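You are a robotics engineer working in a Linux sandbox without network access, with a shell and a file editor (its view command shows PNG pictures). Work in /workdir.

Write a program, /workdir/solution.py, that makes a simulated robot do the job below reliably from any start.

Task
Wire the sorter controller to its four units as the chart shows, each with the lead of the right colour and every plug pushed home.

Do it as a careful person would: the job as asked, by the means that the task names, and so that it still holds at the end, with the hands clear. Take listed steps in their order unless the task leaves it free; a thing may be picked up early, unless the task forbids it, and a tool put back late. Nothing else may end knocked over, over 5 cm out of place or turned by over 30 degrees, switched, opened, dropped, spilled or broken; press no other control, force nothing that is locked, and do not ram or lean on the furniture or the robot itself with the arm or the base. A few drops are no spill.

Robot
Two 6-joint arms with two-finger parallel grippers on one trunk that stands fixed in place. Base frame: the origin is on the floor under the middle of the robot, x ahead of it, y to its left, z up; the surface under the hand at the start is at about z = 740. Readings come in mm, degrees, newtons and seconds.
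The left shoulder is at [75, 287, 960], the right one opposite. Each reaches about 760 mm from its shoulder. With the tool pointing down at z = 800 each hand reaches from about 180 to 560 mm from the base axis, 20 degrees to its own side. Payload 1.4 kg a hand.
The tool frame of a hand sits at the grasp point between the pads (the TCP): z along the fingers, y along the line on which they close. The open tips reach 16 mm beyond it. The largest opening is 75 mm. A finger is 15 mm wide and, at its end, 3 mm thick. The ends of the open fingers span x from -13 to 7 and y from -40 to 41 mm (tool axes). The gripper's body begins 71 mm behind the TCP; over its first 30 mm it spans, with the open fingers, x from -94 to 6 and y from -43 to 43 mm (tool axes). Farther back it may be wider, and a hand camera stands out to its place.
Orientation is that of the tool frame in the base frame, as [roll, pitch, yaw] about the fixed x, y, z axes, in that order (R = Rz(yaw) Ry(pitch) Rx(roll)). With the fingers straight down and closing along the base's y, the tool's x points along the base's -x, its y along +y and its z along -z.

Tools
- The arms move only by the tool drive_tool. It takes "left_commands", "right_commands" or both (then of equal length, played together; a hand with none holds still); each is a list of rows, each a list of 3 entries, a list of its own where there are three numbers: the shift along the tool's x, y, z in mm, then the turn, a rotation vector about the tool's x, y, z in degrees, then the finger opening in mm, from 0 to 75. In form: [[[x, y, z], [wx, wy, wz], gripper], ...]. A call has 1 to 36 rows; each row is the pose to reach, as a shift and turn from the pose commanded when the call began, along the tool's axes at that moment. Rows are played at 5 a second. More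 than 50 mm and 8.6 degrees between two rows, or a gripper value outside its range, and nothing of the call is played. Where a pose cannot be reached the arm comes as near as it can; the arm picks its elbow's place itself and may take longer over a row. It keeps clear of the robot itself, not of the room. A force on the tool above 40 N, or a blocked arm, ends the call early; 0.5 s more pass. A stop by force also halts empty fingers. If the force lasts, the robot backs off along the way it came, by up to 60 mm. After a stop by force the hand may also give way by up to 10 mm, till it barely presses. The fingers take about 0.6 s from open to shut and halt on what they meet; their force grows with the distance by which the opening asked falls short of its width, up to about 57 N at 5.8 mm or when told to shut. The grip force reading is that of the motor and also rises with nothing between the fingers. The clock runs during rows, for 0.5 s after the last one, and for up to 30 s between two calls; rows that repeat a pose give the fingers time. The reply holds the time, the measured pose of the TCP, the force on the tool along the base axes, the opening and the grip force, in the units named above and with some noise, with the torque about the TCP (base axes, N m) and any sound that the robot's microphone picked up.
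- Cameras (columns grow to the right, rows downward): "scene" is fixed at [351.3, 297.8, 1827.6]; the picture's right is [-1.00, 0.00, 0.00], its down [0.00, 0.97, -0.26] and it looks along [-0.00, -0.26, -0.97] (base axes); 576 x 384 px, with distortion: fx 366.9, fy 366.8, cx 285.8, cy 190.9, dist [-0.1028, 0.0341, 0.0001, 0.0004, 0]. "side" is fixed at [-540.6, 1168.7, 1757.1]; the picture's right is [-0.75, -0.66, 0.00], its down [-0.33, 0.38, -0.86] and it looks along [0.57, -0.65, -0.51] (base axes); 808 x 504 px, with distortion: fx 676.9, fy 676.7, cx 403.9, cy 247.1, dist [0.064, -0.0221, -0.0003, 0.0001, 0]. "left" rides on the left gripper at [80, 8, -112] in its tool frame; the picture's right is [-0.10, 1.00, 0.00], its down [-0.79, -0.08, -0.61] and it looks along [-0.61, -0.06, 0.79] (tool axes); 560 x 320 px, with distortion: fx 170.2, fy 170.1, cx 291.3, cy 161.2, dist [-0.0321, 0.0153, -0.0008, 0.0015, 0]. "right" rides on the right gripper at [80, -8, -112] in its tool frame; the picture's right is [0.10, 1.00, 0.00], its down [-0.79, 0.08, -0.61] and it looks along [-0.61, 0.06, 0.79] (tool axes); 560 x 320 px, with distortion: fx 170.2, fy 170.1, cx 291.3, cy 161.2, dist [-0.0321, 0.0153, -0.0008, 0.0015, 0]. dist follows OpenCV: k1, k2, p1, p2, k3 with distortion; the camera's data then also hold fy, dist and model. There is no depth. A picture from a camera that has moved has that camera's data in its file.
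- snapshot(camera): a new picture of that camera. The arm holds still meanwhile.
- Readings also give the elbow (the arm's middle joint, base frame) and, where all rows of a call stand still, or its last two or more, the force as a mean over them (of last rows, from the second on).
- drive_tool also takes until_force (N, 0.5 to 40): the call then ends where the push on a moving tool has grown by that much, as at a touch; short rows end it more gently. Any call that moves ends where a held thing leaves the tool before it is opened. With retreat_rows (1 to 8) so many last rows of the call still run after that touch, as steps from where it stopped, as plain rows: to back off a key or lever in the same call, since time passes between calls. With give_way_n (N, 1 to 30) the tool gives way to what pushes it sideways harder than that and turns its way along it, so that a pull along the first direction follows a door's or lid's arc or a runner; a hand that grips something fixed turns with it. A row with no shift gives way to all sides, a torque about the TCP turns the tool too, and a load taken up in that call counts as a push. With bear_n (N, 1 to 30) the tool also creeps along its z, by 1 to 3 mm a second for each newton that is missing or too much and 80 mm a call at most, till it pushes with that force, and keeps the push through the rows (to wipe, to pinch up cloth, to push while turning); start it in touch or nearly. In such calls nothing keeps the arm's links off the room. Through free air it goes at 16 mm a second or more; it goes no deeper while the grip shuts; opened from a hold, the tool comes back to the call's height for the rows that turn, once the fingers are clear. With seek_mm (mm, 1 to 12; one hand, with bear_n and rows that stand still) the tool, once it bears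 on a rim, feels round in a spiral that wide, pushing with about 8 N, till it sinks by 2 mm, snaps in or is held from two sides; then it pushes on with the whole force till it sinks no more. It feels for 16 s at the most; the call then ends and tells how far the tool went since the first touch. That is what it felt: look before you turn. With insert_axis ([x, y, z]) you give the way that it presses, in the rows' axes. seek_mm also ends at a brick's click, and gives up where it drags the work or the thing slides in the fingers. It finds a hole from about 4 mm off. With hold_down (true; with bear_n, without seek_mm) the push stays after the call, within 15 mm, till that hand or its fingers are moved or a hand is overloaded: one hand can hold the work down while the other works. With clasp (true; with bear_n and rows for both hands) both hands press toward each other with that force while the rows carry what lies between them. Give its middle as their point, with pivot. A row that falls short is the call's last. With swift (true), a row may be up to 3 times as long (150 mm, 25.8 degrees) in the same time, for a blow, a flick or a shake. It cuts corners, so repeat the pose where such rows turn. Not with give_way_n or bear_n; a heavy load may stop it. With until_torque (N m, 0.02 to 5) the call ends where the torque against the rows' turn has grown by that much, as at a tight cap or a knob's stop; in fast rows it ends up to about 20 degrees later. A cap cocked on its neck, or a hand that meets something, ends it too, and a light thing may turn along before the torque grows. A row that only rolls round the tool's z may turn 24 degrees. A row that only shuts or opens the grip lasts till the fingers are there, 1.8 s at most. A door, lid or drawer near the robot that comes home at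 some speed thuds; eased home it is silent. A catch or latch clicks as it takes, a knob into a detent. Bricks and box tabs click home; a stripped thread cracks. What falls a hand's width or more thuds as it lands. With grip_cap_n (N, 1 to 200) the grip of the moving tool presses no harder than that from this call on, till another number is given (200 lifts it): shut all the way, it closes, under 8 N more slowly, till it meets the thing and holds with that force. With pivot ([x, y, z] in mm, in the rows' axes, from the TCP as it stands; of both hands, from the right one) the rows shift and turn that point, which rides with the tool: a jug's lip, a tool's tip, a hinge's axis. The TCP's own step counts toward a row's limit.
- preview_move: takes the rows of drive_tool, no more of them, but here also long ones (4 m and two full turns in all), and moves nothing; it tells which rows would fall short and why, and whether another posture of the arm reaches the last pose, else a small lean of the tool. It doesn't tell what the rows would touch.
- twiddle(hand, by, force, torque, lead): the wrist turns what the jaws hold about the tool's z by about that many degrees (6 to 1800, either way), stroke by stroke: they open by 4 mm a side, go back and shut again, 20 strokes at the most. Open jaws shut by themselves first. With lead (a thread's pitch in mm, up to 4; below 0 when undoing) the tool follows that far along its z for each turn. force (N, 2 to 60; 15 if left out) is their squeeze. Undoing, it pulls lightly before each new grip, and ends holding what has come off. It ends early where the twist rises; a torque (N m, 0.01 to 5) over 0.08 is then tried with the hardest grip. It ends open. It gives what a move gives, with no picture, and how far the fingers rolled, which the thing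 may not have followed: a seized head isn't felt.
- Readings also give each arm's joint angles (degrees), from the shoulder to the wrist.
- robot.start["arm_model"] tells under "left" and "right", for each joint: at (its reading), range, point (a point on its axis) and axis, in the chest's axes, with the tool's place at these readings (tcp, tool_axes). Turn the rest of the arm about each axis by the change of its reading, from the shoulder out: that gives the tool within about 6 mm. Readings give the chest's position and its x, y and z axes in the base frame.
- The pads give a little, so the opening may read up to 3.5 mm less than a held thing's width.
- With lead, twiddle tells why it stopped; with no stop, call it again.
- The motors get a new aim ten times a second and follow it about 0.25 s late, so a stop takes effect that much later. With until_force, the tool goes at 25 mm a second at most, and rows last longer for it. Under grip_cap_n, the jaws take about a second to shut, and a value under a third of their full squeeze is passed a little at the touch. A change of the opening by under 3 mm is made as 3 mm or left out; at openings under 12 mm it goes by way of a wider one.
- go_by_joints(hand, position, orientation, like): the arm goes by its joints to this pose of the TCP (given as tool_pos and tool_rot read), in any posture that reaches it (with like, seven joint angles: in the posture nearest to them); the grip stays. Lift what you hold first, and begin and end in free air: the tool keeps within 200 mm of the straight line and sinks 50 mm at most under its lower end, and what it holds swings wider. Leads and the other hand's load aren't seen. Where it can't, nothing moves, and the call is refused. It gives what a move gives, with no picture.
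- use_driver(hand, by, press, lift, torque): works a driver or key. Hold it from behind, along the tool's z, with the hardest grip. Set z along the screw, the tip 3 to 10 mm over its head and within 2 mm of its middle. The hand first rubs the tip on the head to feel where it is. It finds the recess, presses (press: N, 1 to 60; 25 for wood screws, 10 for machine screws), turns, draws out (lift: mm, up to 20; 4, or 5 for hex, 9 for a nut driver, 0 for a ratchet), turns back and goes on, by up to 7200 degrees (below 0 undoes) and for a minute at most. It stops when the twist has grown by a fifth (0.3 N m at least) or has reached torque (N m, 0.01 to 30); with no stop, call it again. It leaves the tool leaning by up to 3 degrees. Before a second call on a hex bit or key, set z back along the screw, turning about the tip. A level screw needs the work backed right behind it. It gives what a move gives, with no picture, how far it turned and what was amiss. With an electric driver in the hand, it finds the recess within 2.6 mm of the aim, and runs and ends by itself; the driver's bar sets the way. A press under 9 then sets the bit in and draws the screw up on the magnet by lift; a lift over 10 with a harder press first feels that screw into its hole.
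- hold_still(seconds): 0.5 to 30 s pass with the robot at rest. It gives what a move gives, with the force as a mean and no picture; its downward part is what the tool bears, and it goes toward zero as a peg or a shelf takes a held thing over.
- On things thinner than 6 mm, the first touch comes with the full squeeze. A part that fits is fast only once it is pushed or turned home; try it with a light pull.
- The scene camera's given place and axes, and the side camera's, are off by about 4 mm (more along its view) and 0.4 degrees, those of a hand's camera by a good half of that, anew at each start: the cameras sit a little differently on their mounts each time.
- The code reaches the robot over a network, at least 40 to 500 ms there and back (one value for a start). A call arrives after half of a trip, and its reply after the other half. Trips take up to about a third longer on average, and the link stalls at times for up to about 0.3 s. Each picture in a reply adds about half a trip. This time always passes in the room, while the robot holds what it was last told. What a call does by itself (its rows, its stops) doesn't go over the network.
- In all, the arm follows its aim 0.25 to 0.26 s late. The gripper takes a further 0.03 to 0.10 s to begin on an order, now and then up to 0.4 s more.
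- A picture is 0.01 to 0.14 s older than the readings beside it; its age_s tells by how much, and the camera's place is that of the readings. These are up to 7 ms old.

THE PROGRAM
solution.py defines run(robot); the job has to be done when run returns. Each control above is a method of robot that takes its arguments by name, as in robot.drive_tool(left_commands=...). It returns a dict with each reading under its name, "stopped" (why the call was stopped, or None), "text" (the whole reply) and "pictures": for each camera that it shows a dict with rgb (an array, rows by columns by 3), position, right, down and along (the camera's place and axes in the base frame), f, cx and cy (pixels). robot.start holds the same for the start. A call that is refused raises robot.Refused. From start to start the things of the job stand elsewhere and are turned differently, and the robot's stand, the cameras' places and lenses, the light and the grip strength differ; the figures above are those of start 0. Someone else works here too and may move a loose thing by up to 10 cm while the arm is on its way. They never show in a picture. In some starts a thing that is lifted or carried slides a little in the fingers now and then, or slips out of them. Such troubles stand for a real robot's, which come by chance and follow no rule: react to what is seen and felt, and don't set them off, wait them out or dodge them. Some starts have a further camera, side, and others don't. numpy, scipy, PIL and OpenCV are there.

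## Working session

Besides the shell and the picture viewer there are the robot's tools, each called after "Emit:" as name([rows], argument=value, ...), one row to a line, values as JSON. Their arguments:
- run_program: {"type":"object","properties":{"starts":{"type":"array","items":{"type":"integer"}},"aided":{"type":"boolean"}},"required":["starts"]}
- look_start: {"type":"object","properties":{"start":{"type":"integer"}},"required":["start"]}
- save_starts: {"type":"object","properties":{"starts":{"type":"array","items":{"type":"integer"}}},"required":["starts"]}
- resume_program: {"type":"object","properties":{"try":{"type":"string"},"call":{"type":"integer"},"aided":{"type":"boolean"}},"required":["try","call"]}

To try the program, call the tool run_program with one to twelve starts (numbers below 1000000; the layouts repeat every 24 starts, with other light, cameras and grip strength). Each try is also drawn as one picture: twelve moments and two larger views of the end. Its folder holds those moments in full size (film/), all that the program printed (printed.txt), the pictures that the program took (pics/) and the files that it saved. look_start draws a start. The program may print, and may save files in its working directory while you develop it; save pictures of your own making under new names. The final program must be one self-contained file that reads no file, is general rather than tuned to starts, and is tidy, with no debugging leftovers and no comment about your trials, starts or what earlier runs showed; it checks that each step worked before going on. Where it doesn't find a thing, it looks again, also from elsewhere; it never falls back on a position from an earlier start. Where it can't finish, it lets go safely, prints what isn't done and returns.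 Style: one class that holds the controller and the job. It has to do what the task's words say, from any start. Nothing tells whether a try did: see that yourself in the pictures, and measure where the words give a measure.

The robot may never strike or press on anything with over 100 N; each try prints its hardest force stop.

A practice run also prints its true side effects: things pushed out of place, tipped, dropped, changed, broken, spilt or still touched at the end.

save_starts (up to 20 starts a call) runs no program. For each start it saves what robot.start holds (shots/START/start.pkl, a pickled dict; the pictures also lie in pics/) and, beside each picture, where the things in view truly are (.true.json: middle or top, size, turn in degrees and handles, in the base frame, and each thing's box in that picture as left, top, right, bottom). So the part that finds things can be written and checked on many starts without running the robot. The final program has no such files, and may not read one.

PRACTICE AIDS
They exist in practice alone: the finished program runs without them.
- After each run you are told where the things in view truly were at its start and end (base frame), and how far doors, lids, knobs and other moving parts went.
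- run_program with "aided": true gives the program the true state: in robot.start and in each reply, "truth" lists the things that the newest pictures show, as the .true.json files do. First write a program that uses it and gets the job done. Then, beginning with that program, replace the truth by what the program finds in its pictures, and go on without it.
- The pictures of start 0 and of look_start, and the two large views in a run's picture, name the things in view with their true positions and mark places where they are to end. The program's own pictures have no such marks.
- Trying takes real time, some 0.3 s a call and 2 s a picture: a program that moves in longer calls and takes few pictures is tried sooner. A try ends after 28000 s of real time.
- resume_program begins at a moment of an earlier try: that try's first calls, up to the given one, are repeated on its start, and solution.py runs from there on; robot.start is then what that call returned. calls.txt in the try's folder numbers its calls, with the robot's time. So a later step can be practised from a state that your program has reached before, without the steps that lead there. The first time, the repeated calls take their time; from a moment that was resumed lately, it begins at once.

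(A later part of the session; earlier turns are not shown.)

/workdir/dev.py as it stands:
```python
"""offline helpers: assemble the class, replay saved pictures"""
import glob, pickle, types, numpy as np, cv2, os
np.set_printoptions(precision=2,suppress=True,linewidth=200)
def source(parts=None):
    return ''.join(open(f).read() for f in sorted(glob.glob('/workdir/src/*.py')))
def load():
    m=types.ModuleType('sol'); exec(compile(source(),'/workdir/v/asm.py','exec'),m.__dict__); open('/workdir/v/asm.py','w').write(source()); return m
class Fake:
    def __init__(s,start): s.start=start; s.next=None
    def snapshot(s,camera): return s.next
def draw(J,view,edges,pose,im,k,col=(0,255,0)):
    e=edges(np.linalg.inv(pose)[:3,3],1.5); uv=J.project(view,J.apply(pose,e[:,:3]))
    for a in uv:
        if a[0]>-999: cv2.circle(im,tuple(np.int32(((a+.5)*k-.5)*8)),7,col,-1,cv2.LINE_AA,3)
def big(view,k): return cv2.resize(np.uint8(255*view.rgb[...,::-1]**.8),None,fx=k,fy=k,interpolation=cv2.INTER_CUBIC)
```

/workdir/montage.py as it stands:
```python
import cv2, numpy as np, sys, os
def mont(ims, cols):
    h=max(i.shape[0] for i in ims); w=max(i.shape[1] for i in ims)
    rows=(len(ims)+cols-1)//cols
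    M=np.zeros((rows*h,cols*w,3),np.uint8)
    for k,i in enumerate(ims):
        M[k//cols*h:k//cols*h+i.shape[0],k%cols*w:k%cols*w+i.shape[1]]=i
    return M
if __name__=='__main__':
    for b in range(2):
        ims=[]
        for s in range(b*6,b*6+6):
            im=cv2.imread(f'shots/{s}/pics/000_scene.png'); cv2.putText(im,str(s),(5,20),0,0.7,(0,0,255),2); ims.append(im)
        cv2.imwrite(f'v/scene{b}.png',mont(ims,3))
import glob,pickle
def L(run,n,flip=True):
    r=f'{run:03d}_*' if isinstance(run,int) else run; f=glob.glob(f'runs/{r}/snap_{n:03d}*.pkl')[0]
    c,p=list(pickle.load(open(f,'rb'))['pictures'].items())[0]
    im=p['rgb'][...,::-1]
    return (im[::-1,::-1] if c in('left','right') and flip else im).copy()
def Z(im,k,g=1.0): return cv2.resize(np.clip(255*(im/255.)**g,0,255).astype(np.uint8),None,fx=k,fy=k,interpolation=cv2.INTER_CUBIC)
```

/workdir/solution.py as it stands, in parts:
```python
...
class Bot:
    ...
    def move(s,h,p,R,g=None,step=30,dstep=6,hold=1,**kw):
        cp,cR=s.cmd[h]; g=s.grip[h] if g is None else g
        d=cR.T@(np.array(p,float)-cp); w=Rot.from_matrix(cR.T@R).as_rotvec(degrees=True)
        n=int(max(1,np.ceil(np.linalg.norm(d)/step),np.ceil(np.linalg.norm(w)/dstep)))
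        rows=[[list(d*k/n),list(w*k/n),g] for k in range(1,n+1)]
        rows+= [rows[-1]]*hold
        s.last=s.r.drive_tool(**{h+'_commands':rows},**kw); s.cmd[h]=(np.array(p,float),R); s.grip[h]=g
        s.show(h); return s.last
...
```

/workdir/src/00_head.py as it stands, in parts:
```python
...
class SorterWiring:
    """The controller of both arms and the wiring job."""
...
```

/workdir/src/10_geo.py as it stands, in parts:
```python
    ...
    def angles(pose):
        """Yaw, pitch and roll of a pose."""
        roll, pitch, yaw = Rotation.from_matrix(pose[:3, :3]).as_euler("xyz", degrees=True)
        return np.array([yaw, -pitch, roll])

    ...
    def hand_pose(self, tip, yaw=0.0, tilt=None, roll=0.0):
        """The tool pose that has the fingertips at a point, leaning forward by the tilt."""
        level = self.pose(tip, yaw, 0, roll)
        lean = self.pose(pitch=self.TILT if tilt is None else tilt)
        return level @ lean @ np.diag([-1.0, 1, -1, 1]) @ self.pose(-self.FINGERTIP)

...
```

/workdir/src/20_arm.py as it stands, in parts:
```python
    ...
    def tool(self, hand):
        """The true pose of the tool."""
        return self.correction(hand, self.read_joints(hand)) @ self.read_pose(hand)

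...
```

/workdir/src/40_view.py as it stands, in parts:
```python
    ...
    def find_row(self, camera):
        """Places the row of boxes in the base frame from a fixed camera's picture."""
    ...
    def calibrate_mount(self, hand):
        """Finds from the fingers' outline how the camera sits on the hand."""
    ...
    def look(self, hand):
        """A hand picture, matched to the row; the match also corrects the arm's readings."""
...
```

```bash
cd /workdir && cat > t_look.py <<'E'
from dev import *
import time,sys
from montage import mont
m=load()
for s in (3,10):
    run=f'runs/006_start{s}'
    S=lambda n: pickle.load(open(glob.glob(f'{run}/snap_{n:03d}*')[0],'rb'))
    st=pickle.load(open(f'shots/{s}/start.pkl','rb')); r=Fake(st); J=m.SorterWiring(r)
    r.next=S(11); J.row,sc=J.find_row('scene'); print(J.row[:3,3],J.angles(J.row),sc)
    for h,n0 in(('left',0),('right',5)):
        for k in range(1,6):
            o=S(n0+k); J.reading=o['read']; r.next=o; J.arms[h].mount=np.zeros(3); ok=J.calibrate_mount(h); print(h,o['read'][h+'_width'],ok,J.arms[h].mount)
        J.arms[h].mount=np.zeros(3)
    ims=[]
    for h,ns in(('left',range(13,28)),('right',range(28,43))):
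        for n in ns:
            o=S(n); J.reading=o['read']; r.next=o; t=time.time(); before=J.tool(h); v=J.look(h); after=J.tool(h)
            print(n,h,v.placed,round(v.match.agree,2),v.match.count,'d',after[:3,3]-before[:3,3],J.angles(after@np.linalg.inv(before)),after[:3,3],round(time.time()-t,2))
            if n in(13,15,17,21,28,33):
                im=big(v,2); draw(J,v,J.row_edges,np.linalg.inv(v.pose),im,2); ims.append(im[::-1,::-1])
    cv2.imwrite(f'v/a{s}.png',mont(ims,2))
E
python3 t_look.py
```

```text
[487.21   5.01 740.  ] [-0.11  0.   -0.  ] 1.7602838054299355
left 75.0 True [0.34 0.2  0.53]
left 50.0 True [-0.17  0.2   1.33]
left 29.9 True [-0.35  0.06  2.44]
left 16.0 True [-0.45  0.09  2.03]
left 0.0 True [0.61 0.53 0.77]
right 75.0 True [1.31 0.61 6.16]
right 50.0 True [1.12 0.57 5.93]
right 29.9 True [1.21 0.55 5.7 ]
right 16.0 True [2.35 0.41 3.83]
right 0.0 True [3.55 0.25 2.55]
13 left True 0.96 501 d [ 1.36  3.23 -0.86] [-3.51 -1.3   1.71] [-155.22  248.63  142.34] 0.24
14 left True 0.88 400 d [ 0.15 -3.85  1.78] [-0.02 -0.15 -0.63] [-87.4  371.38  91.2 ] 0.05
15 left True 0.96 211 d [-0.34  1.67 -0.2 ] [0.08 0.03 0.26] [-60.78 286.31  60.05] 0.04
16 left True 0.95 299 d [0.57 0.33 0.09] [-0.04 -0.17  0.28] [-57.28 189.89  61.78] 0.04
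17 left True 0.95 279 d [ 0.43  0.07 -0.44] [-0.04  0.03  0.11] [-84.   149.99  43.79] 0.04
18 left True 0.95 285 d [-0.75 -1.52 -0.3 ] [-0.21  0.14 -0.01] [-56.47 148.53  42.82] 0.04
19 left True 0.91 299 d [ 0.45  1.76 -0.31] [ 0.24 -0.06  0.  ] [-87.2  152.15  35.3 ] 0.05
20 left True 0.97 279 d [ 0.05 -0.37 -0.02] [-0.   -0.    0.03] [-89.73 153.04  53.84] 0.04
21 left True 0.93 363 d [ 0.85  0.8  -0.48] [-0.03 -0.24  0.1 ] [-56.77  73.48  60.88] 0.04
22 left True 0.94 332 d [ 0.55  0.25 -0.83] [-0.05  0.1   0.05] [-53.35 -15.46  60.55] 0.04
23 left True 0.93 314 d [0.28 0.02 0.06] [ 0.    0.03 -0.02] [-52.22 -64.12  60.92] 0.04
24 left True 0.96 267 d [-0.55 -0.36 -0.6 ] [ 0.07 -0.22  0.21] [-133.97    5.98   53.02] 0.04
25 left True 0.94 254 d [-0.02 -1.07  0.01] [ 0.08  0.18 -0.1 ] [-134.36    5.49   60.08] 0.04
26 left True 0.94 183 d [-0.39  0.49 -0.45] [-0.26 -0.11  0.17] [-134.17    3.9    53.86] 0.04
27 left True 0.97 411 d [ 0.3  -0.99  1.92] [-0.04  0.18 -0.28] [-137.16  102.38  116.04] 0.05
28 right True 0.97 473 d [1.81 3.07 5.44] [-0.28  2.6   0.97] [-153.92 -252.34  148.44] 0.24
29 right True 0.95 328 d [-0.48 -0.88 -0.58] [0.11 0.01 0.18] [ -88.48 -385.86   94.79] 0.04
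30 right True 0.96 193 d [-0.42 -1.49 -0.8 ] [-0.07 -0.23 -0.05] [ -59.16 -295.19   64.83] 0.04
31 right True 0.97 248 d [-0.4  -0.14 -1.19] [-0.01  0.07 -0.06] [ -54.81 -194.02   66.18] 0.04
32 right True 0.83 286 d [ 0.07 -0.25 -0.12] [ 0.02 -0.05 -0.06] [ -83.62 -151.37   48.55] 0.05
33 right True 0.84 272 d [-0.59  1.32 -0.12] [0.24 0.09 0.03] [ -56.12 -150.57   46.79] 0.04
34 right True 0.85 295 d [ 0.48 -1.43 -0.02] [-0.31 -0.07 -0.11] [ -86.73 -153.38   40.49] 0.04
35 right True 0.98 254 d [-0.07  0.16 -0.18] [0.05 0.01 0.05] [ -88.25 -154.2    59.06] 0.04
36 right True 0.93 288 d [ 0.17 -0.19 -0.52] [-0.03  0.03 -0.  ] [-55.46 -72.59  64.5 ] 0.04
37 right True 0.89 323 d [-0.11 -0.48 -0.18] [ 0.21 -0.12  0.04] [-57.23  17.53  64.23] 0.04
38 right True 0.95 276 d [-0.11  0.16  0.07] [0.01 0.01 0.03] [-56.59  67.98  63.68] 0.04
39 right True 0.92 275 d [-0.26  0.13 -0.47] [-0.13 -0.16 -0.23] [-137.29   -1.05   56.8 ] 0.04
40 right True 0.91 237 d [ 0.64  0.32 -0.15] [-0.13  0.02  0.11] [-136.67   -0.4    61.12] 0.04
41 right True 0.83 213 d [-0.86  0.3  -0.38] [ 0.4  -0.12 -0.11] [-138.74   -0.76   58.74] 0.04
42 right True 0.93 439 d [-0.33  0.32  1.47] [0.01 0.17 0.05] [-137.37 -102.55  115.54] 0.05
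[478.71   9.04 740.  ] [0.02 0.   0.  ] 1.8426263816654682
left 75.0 True [-0.14 -0.47  5.2 ]
left 50.1 True [-0.03 -0.41  5.3 ]
left 30.0 True [-0.09 -0.21  4.82]
left 15.9 True [ 0.8  -0.17  3.17]
left 0.0 True [2.22 0.22 1.85]
right 75.0 True [ 0.59 -1.38  2.8 ]
right 50.1 True [ 0.33 -1.36  2.91]
right 30.0 True [-0.11 -1.04  3.25]
right 15.9 True [ 0.05 -0.95  2.8 ]
right 0.0 True [ 1.22 -1.22  1.21]
13 left True 0.93 478 d [-6.47  3.03  4.45] [ 1.55  2.21 -0.75] [-153.99  243.85  147.15] 0.47
14 left True 0.85 367 d [ 1.32 -0.55 -1.86] [-0.21 -0.64 -0.59] [-88.46 373.07  94.56] 0.18
15 left True 0.95 201 d [-0.38  1.54 -0.77] [ 0.07 -0.24  0.1 ] [-60.01 286.11  63.23] 0.15
16 left True 0.93 258 d [ 0.17  0.   -0.21] [0.01 0.14 0.2 ] [-54.06 184.97  65.6 ] 0.17
17 left True 0.82 290 d [ 0.2   0.31 -0.34] [-0.03 -0.02 -0.01] [-82.03 143.23  48.27] 0.16
18 left True 0.8 269 d [-0.63 -1.52 -0.29] [-0.34 -0.01 -0.04] [-54.84 142.29  46.95] 0.16
19 left True 0.81 299 d [ 0.32  1.46 -0.15] [0.36 0.03 0.09] [-84.83 144.9   40.4 ] 0.18
20 left True 0.92 269 d [ 0.1 -0.3 -0.2] [0.01 0.04 0.1 ] [-87.06 146.35  59.25] 0.17
21 left True 0.9 298 d [ 0.89  0.3  -0.61] [-0.07 -0.1  -0.01] [-53.64  64.95  63.91] 0.05
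22 left True 0.9 306 d [ 0.16  0.04 -0.7 ] [-0.14  0.09 -0.05] [-52.3  -26.77  64.27] 0.04
23 left True 0.9 255 d [-0.24  0.1   0.06] [-0.03  0.04 -0.04] [-53.41 -75.97  63.13] 0.04
24 left True 0.89 275 d [-0.39  0.17 -0.48] [ 0.13 -0.35  0.28] [-133.77   -5.36   57.82] 0.04
25 left True 0.88 252 d [ 0.26 -0.34  0.11] [ 0.09  0.12 -0.21] [-133.16   -6.51   63.06] 0.04
26 left True 0.9 208 d [-0.64 -0.38 -0.49] [-0.48 -0.15  0.24] [-136.32   -6.99   58.45] 0.04
27 left True 0.93 446 d [-0.06 -0.62  1.44] [ 0.13  0.13 -0.13] [-136.47   92.96  117.14] 0.05
28 right True 0.95 472 d [-6.02  0.48 -2.04] [ 1.24 -1.26 -2.86] [-154.12 -259.01  141.66] 0.24
29 right True 0.94 346 d [0.37 1.28 1.07] [0.11 0.15 0.25] [ -89.41 -382.58   88.04] 0.04
30 right True 0.97 184 d [ 0.01 -1.15 -0.59] [-0.03 -0.26 -0.08] [ -58.59 -297.25   57.68] 0.04
31 right True 0.96 245 d [-0.27 -0.49 -0.2 ] [-0.02 -0.   -0.17] [ -53.68 -199.91   60.08] 0.04
32 right True 0.85 258 d [-0.01 -0.78 -0.46] [ 0.07 -0.04 -0.02] [ -81.52 -160.97   41.21] 0.04
33 right True 0.85 235 d [-0.5   1.83  0.05] [0.23 0.12 0.02] [ -53.54 -158.68   40.84] 0.04
34 right True 0.85 255 d [ 0.24 -1.37 -0.48] [-0.32 -0.12 -0.08] [ -83.86 -162.66   32.91] 0.04
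35 right True 0.97 229 d [ 0.16 -0.36 -0.27] [ 0.04 -0.01  0.02] [ -86.46 -163.88   52.28] 0.04
36 right True 0.93 283 d [ 0.39 -0.48 -0.58] [-0.01  0.01 -0.11] [-51.85 -83.98  58.25] 0.04
37 right True 0.84 313 d [-0.45 -0.23 -0.63] [ 0.23 -0.   -0.  ] [-51.34   6.56  59.65] 0.04
38 right True 0.9 279 d [-0.13 -0.11 -0.45] [-0.04 -0.07 -0.02] [-50.94  56.13  60.1 ] 0.05
39 right True 0.91 277 d [-0.44  0.   -0.52] [-0.07 -0.24 -0.16] [-131.19  -15.19   53.31] 0.04
40 right True 0.89 236 d [0.75 0.47 0.17] [-0.15  0.12  0.1 ] [-129.96  -13.34   61.13] 0.04
41 right True 0.85 205 d [-0.86 -0.02 -0.43] [ 0.38 -0.11 -0.14] [-132.08  -14.55   52.14] 0.04
42 right True 0.93 413 d [0.26 0.78 1.59] [0.05 0.06 0.16] [-134.67 -112.62  115.04] 0.05
```

View /workdir/v/a10.png

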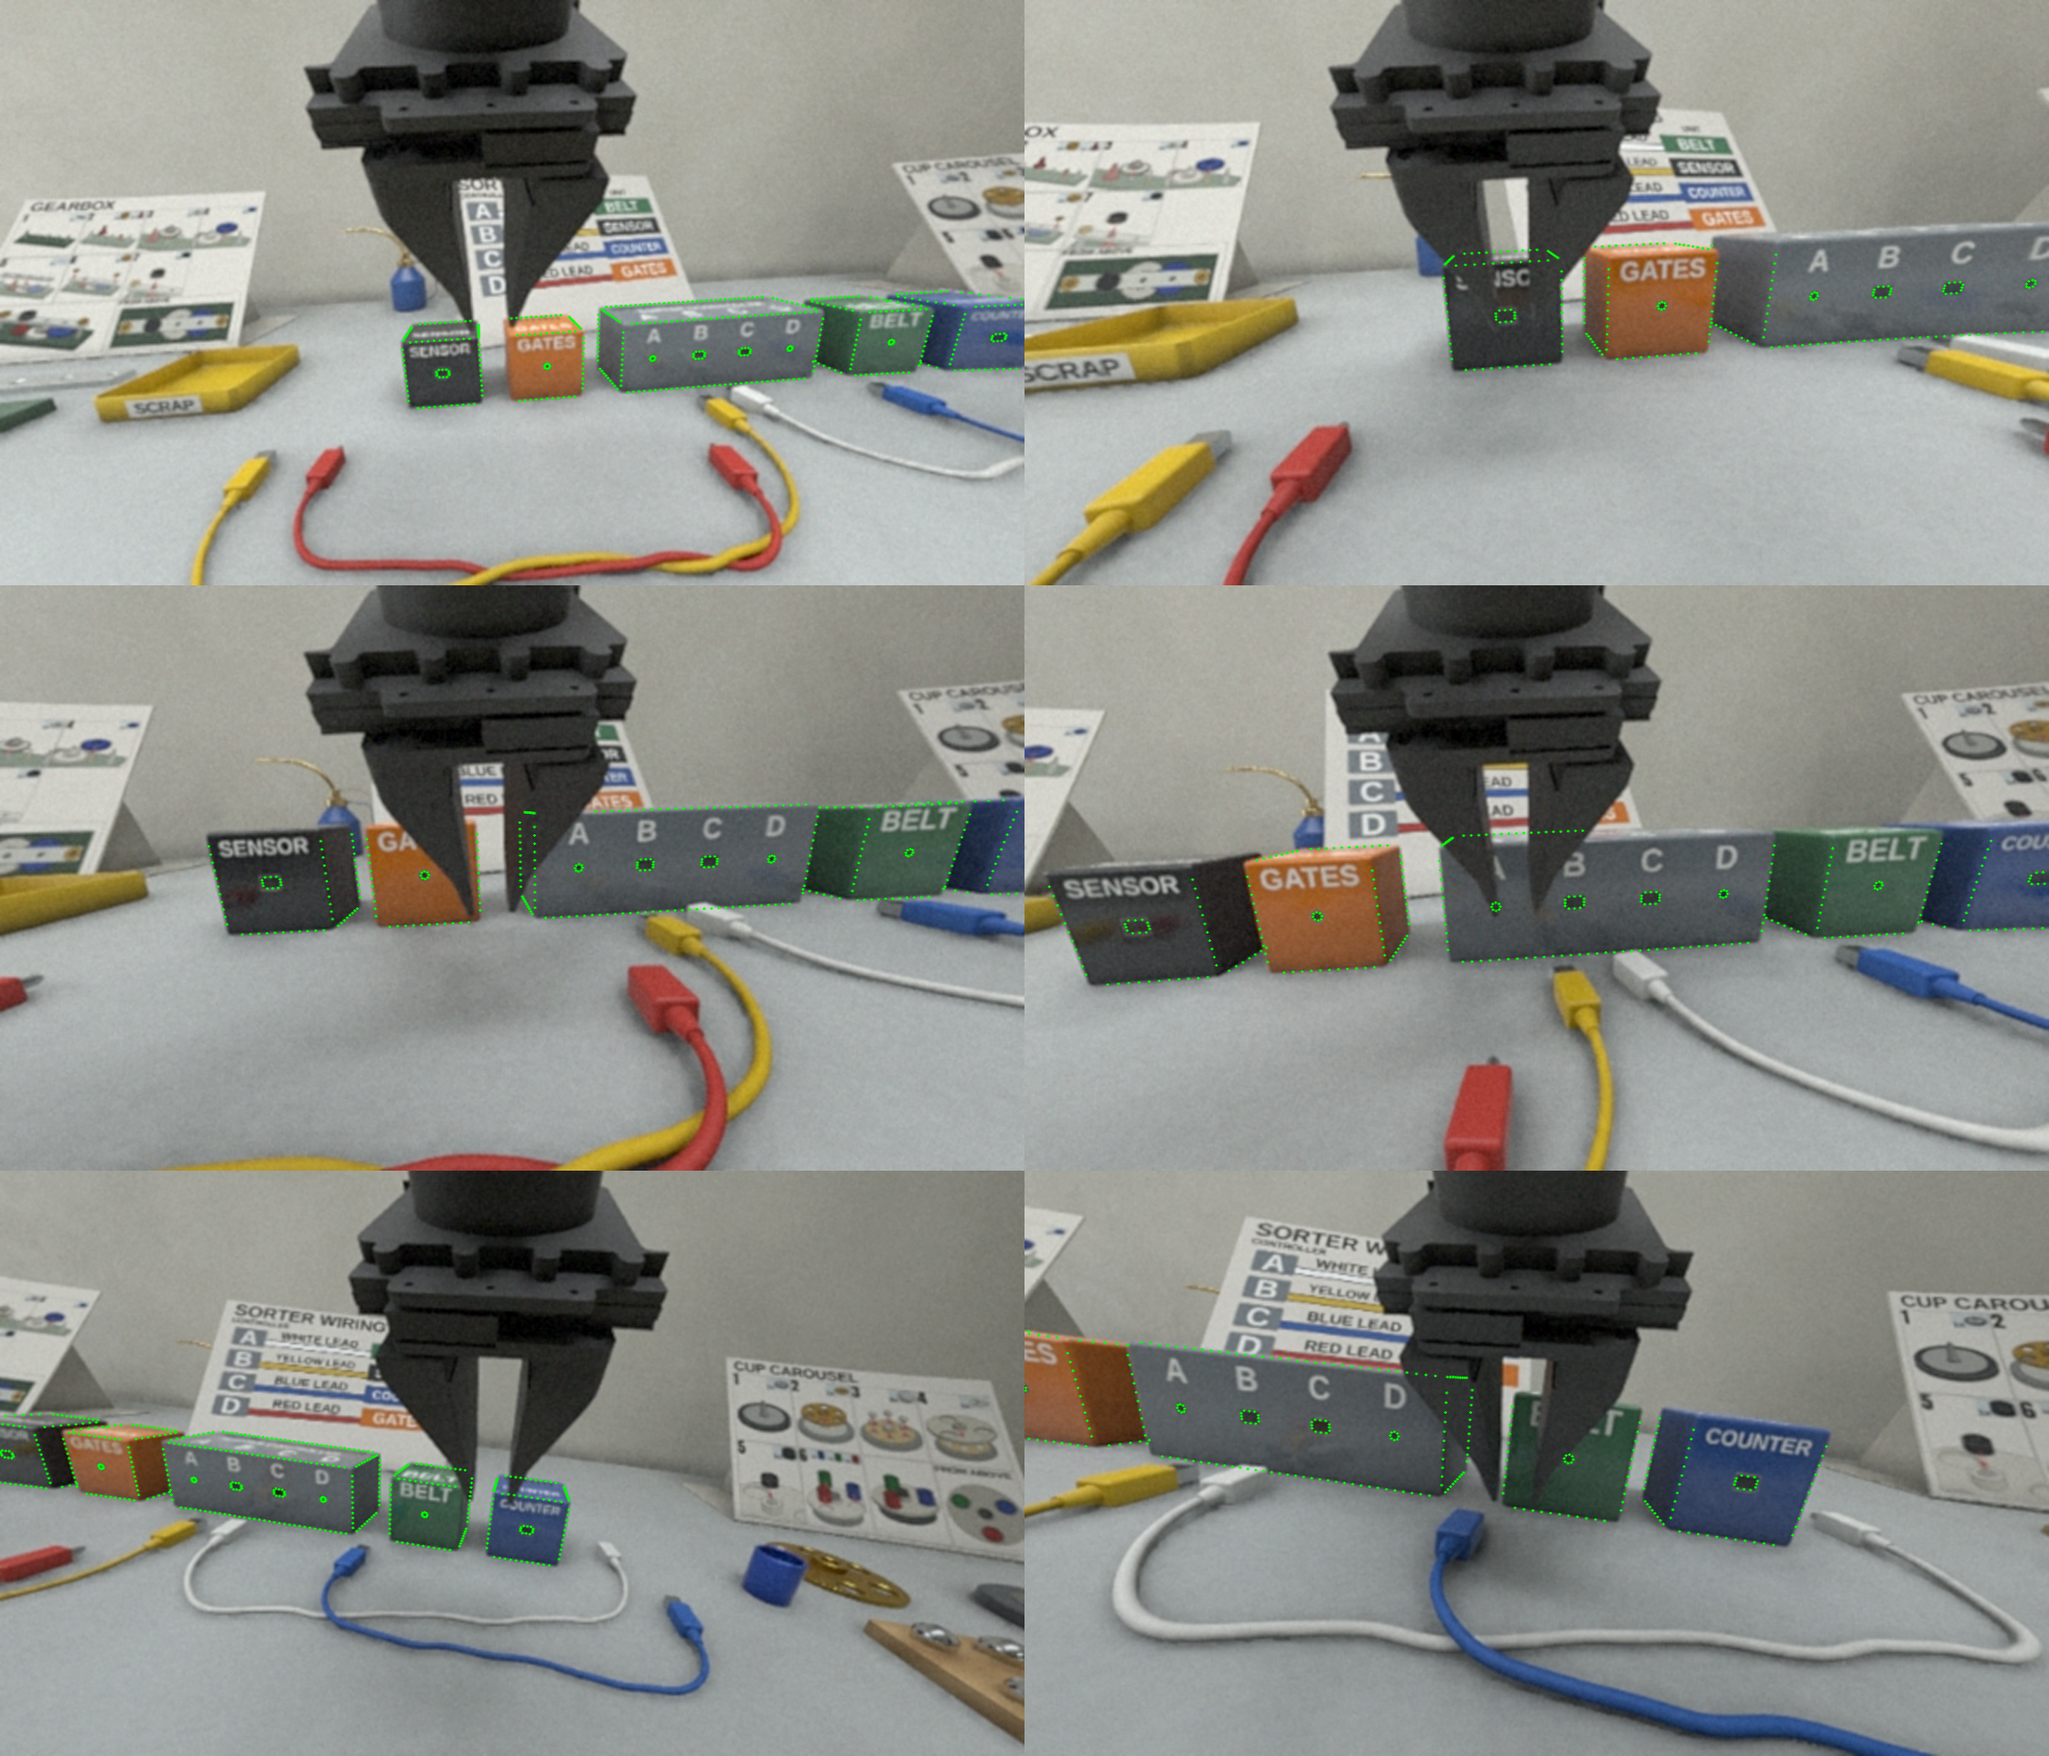

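```bash
cd /workdir && df -h . | tail -1; ls runs/006_start3/pics | head -12; head -20 runs/006_start3/calls.txt; cat runs/006_start3/pics/$(ls runs/006_start3/pics | sed -n 11p) | head -c 900; rm v/V.pkl; python3 - <<'E'
import pickle,glob
o=pickle.load(open(glob.glob('runs/006_start3/snap_013*')[0],'rb'))
print({k:(v if k not in('pictures','cmd') else '') for k,v in o.items()})
st=pickle.load(open('shots/0/start.pkl','rb')); print(st['arm_model']['left'])
E
```

```text
/dev/vda        252G  1.8G   80G   3% /
000_left.json
000_left.png
000_right.json
000_right.png
000_scene.json
000_scene.png
000_side.json
000_side.png
005_left.json
005_left.png
007_left.json
007_left.png
1 2.2 s drive_tool
2 4.7 s drive_tool
3 7.5 s drive_tool
4 7.9 s snapshot
5 10.3 s drive_tool
6 10.8 s snapshot
7 13.1 s drive_tool
8 13.5 s snapshot
9 15.9 s drive_tool
10 16.4 s snapshot
11 18.8 s drive_tool
12 19.2 s snapshot
13 21.8 s drive_tool
14 24.5 s drive_tool
15 25.1 s snapshot
16 27.5 s drive_tool
17 27.9 s snapshot
18 30.2 s drive_tool
19 30.7 s snapshot
20 33.0 s drive_tool
{"position": [283.6, 256.7, 1067.7], "right": [0.0544, 0.995, 0.083], "down": [-0.1285, -0.0755, 0.9888], "along": [0.9902, -0.0645, 0.1237], "f": 170.2, "cx": 291.3, "cy": 161.2, "fy": 170.1, "dist": [-0.0321, 0.0153, -0.0008, 0.0015, 0], "model": "radial", "age_s": 0.046}{'stopped': None, 'text': 'taken', 'taken': '', 'pictures': '', 'read': {'stopped': None, 't': 42.3, 'left_tool_pos': [331.1, 250.7, 883.2], 'left_tool_rot': [179.9, 38.2, -179.8], 'left_wrist_force': [-0.2, -0.1, 1.0], 'left_wrist_torque': [0.02, 0.03, -0.01], 'left_width': 16.0, 'left_grasp_force': 0.0, 'left_joint angles': [13.8, -18.3, 0.0, 148.1, 12.9, 98.7, 11.1], 'left_elbow': [-1.0, 315.1, 1211.0], 'right_tool_pos': [332.0, -251.2, 952.1], 'right_tool_rot':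 [-180.0, 38.4, -179.9], 'right_wrist_force': [0.8, -0.7, -0.2], 'right_wrist_torque': [-0.01, 0.01, 0.03], 'right_width': 16.0, 'right_grasp_force': 0.1, 'right_joint angles': [13.5, -23.8, 0.0, 135.1, 31.1, 98.3, 10.6], 'right_elbow': [-24.2, -320.1, 1202.0], "left joints allow a turn about the tool's z of": [140.0, -110.0], 'chest position': [0.1, 0.0, 960.1], 'chest axes': [[1.0, 0.0, 0.0], [0.0, 1.0, 0.0], [0.0, 0.0, 1.0]]}, 'cmd': ''}
{'at': [41.74, 12.09, 0.0, 88.97, 78.76, 89.85, 41.58], 'range': [[-148.0, 173.0], [-88.0, 118.0], [0.0, 0.0], [2.0, 175.0], [-88.0, 88.0], [2.0, 178.0], [-118.0, 118.0]], 'point': [[60.0, 300.0, -40.9], [74.9, 286.7, 0.0], [74.9, 286.7, 0.0], [116.2, 249.9, 258.1], [304.2, 82.1, 270.0], [333.9, 55.7, 196.1], [304.4, 81.8, 160.7]], 'axis': [[0.0, 0.0, -1.0], [0.6657, 0.7462, 0.0], [0.0, 0.0, 0.0], [0.6657, 0.7462, 0.0], [0.6657, 0.7462, 0.0], [0.7462, -0.6657, 0.0031], [-0.0005, 0.0041, 1.0]], 'slides': [False, False, False, False, False, False, False], 'tcp': [260.5, 81.4, 29.7], 'tool_axes': [[-1.0, 0.0027, -0.0005], [0.0027, 1.0, -0.0041], [0.0005, -0.0041, -1.0]]}
```

```bash
cd /workdir && mkdir -p exp && cat > exp/rec.py <<'E'


# ---------------------------------------------------------------- development recorder
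import pickle as _pickle, time as _time, traceback as _tb
np.set_printoptions(precision=1, suppress=True, linewidth=220)
_LOG = []
def log(*a):
    if not _LOG: _LOG.append(open("log.txt", "w"))
    print(*a, file=_LOG[0], flush=True)
class Recorder:
    def __init__(s, robot):
        s.r = robot; s.start = robot.start; s.Refused = robot.Refused; s.n = 0
        s.f = open("rec.pkl", "wb"); _pickle.dump(("start", {}, s.start), s.f)
    def __getattr__(s, name):
        def call(**kw):
            try:
                o = getattr(s.r, name)(**kw)
            except s.Refused as e:
                _pickle.dump((name, kw, "REFUSED " + str(e)), s.f); log("REFUSED", name, e); raise
            s.n += 1
            _pickle.dump((name, kw, dict(o)), s.f); s.f.flush()
            return o
        return call
E
cat > mk.py <<'E'
"""build solution.py from src (+ recorder + an experiment)"""
import sys, dev
s=dev.source()
if len(sys.argv)>1:
    s+=open('exp/rec.py').read()+open(f'exp/{sys.argv[1]}.py').read()
compile(s,'solution.py','exec'); open('solution.py','w').write(s); print(len(s.splitlines()),'lines')
E
cat >> dev.py <<'E'
def records(run):
    f=open(glob.glob(f'/workdir/runs/{run}/rec.pkl')[0],'rb'); out=[]
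    while True:
        try: out.append(pickle.load(f))
        except EOFError: return out
class Replay:
    class Refused(Exception): pass
    class Ended(BaseException): pass
    def __init__(s,run): s.rec=records(run); s.start=s.rec[0][2]; s.n=0
    def __getattr__(s,name):
        def call(**kw):
            s.n+=1
            if s.n>=len(s.rec) or s.rec[s.n][0]!=name: raise s.Ended(f'{s.n} {name}')
            o=s.rec[s.n][2]
            if isinstance(o,str): raise s.Refused(o)
            return o
        return call
E
cat > exp/survey.py <<'E'
def run(robot):
    J = SorterWiring(Recorder(robot))
    J.row, sc = J.find_row("scene")
    for h, sg in (("left", 1), ("right", -1)):
        J.arms[h].opening = 0
        J.move(h, J.hand_pose((-170, sg * 300, 200), 0, 30))
    for h, sg in (("left", 1), ("right", -1)):
        for y, yaw, x, z, tilt in ((280, 0, -165, 125, 30), (130, 0, -165, 125, 30), (430, 0, -100, 125, 25)):
            J.move(h, J.hand_pose((x, sg * y, z), -sg * yaw, tilt))
            v = J.look(h)
            log(h, v.placed, round(v.match.agree, 2), J.tool(h)[:3, 3], J.reading["stopped"])
E
python3 mk.py survey
```

```text
562 lines
```

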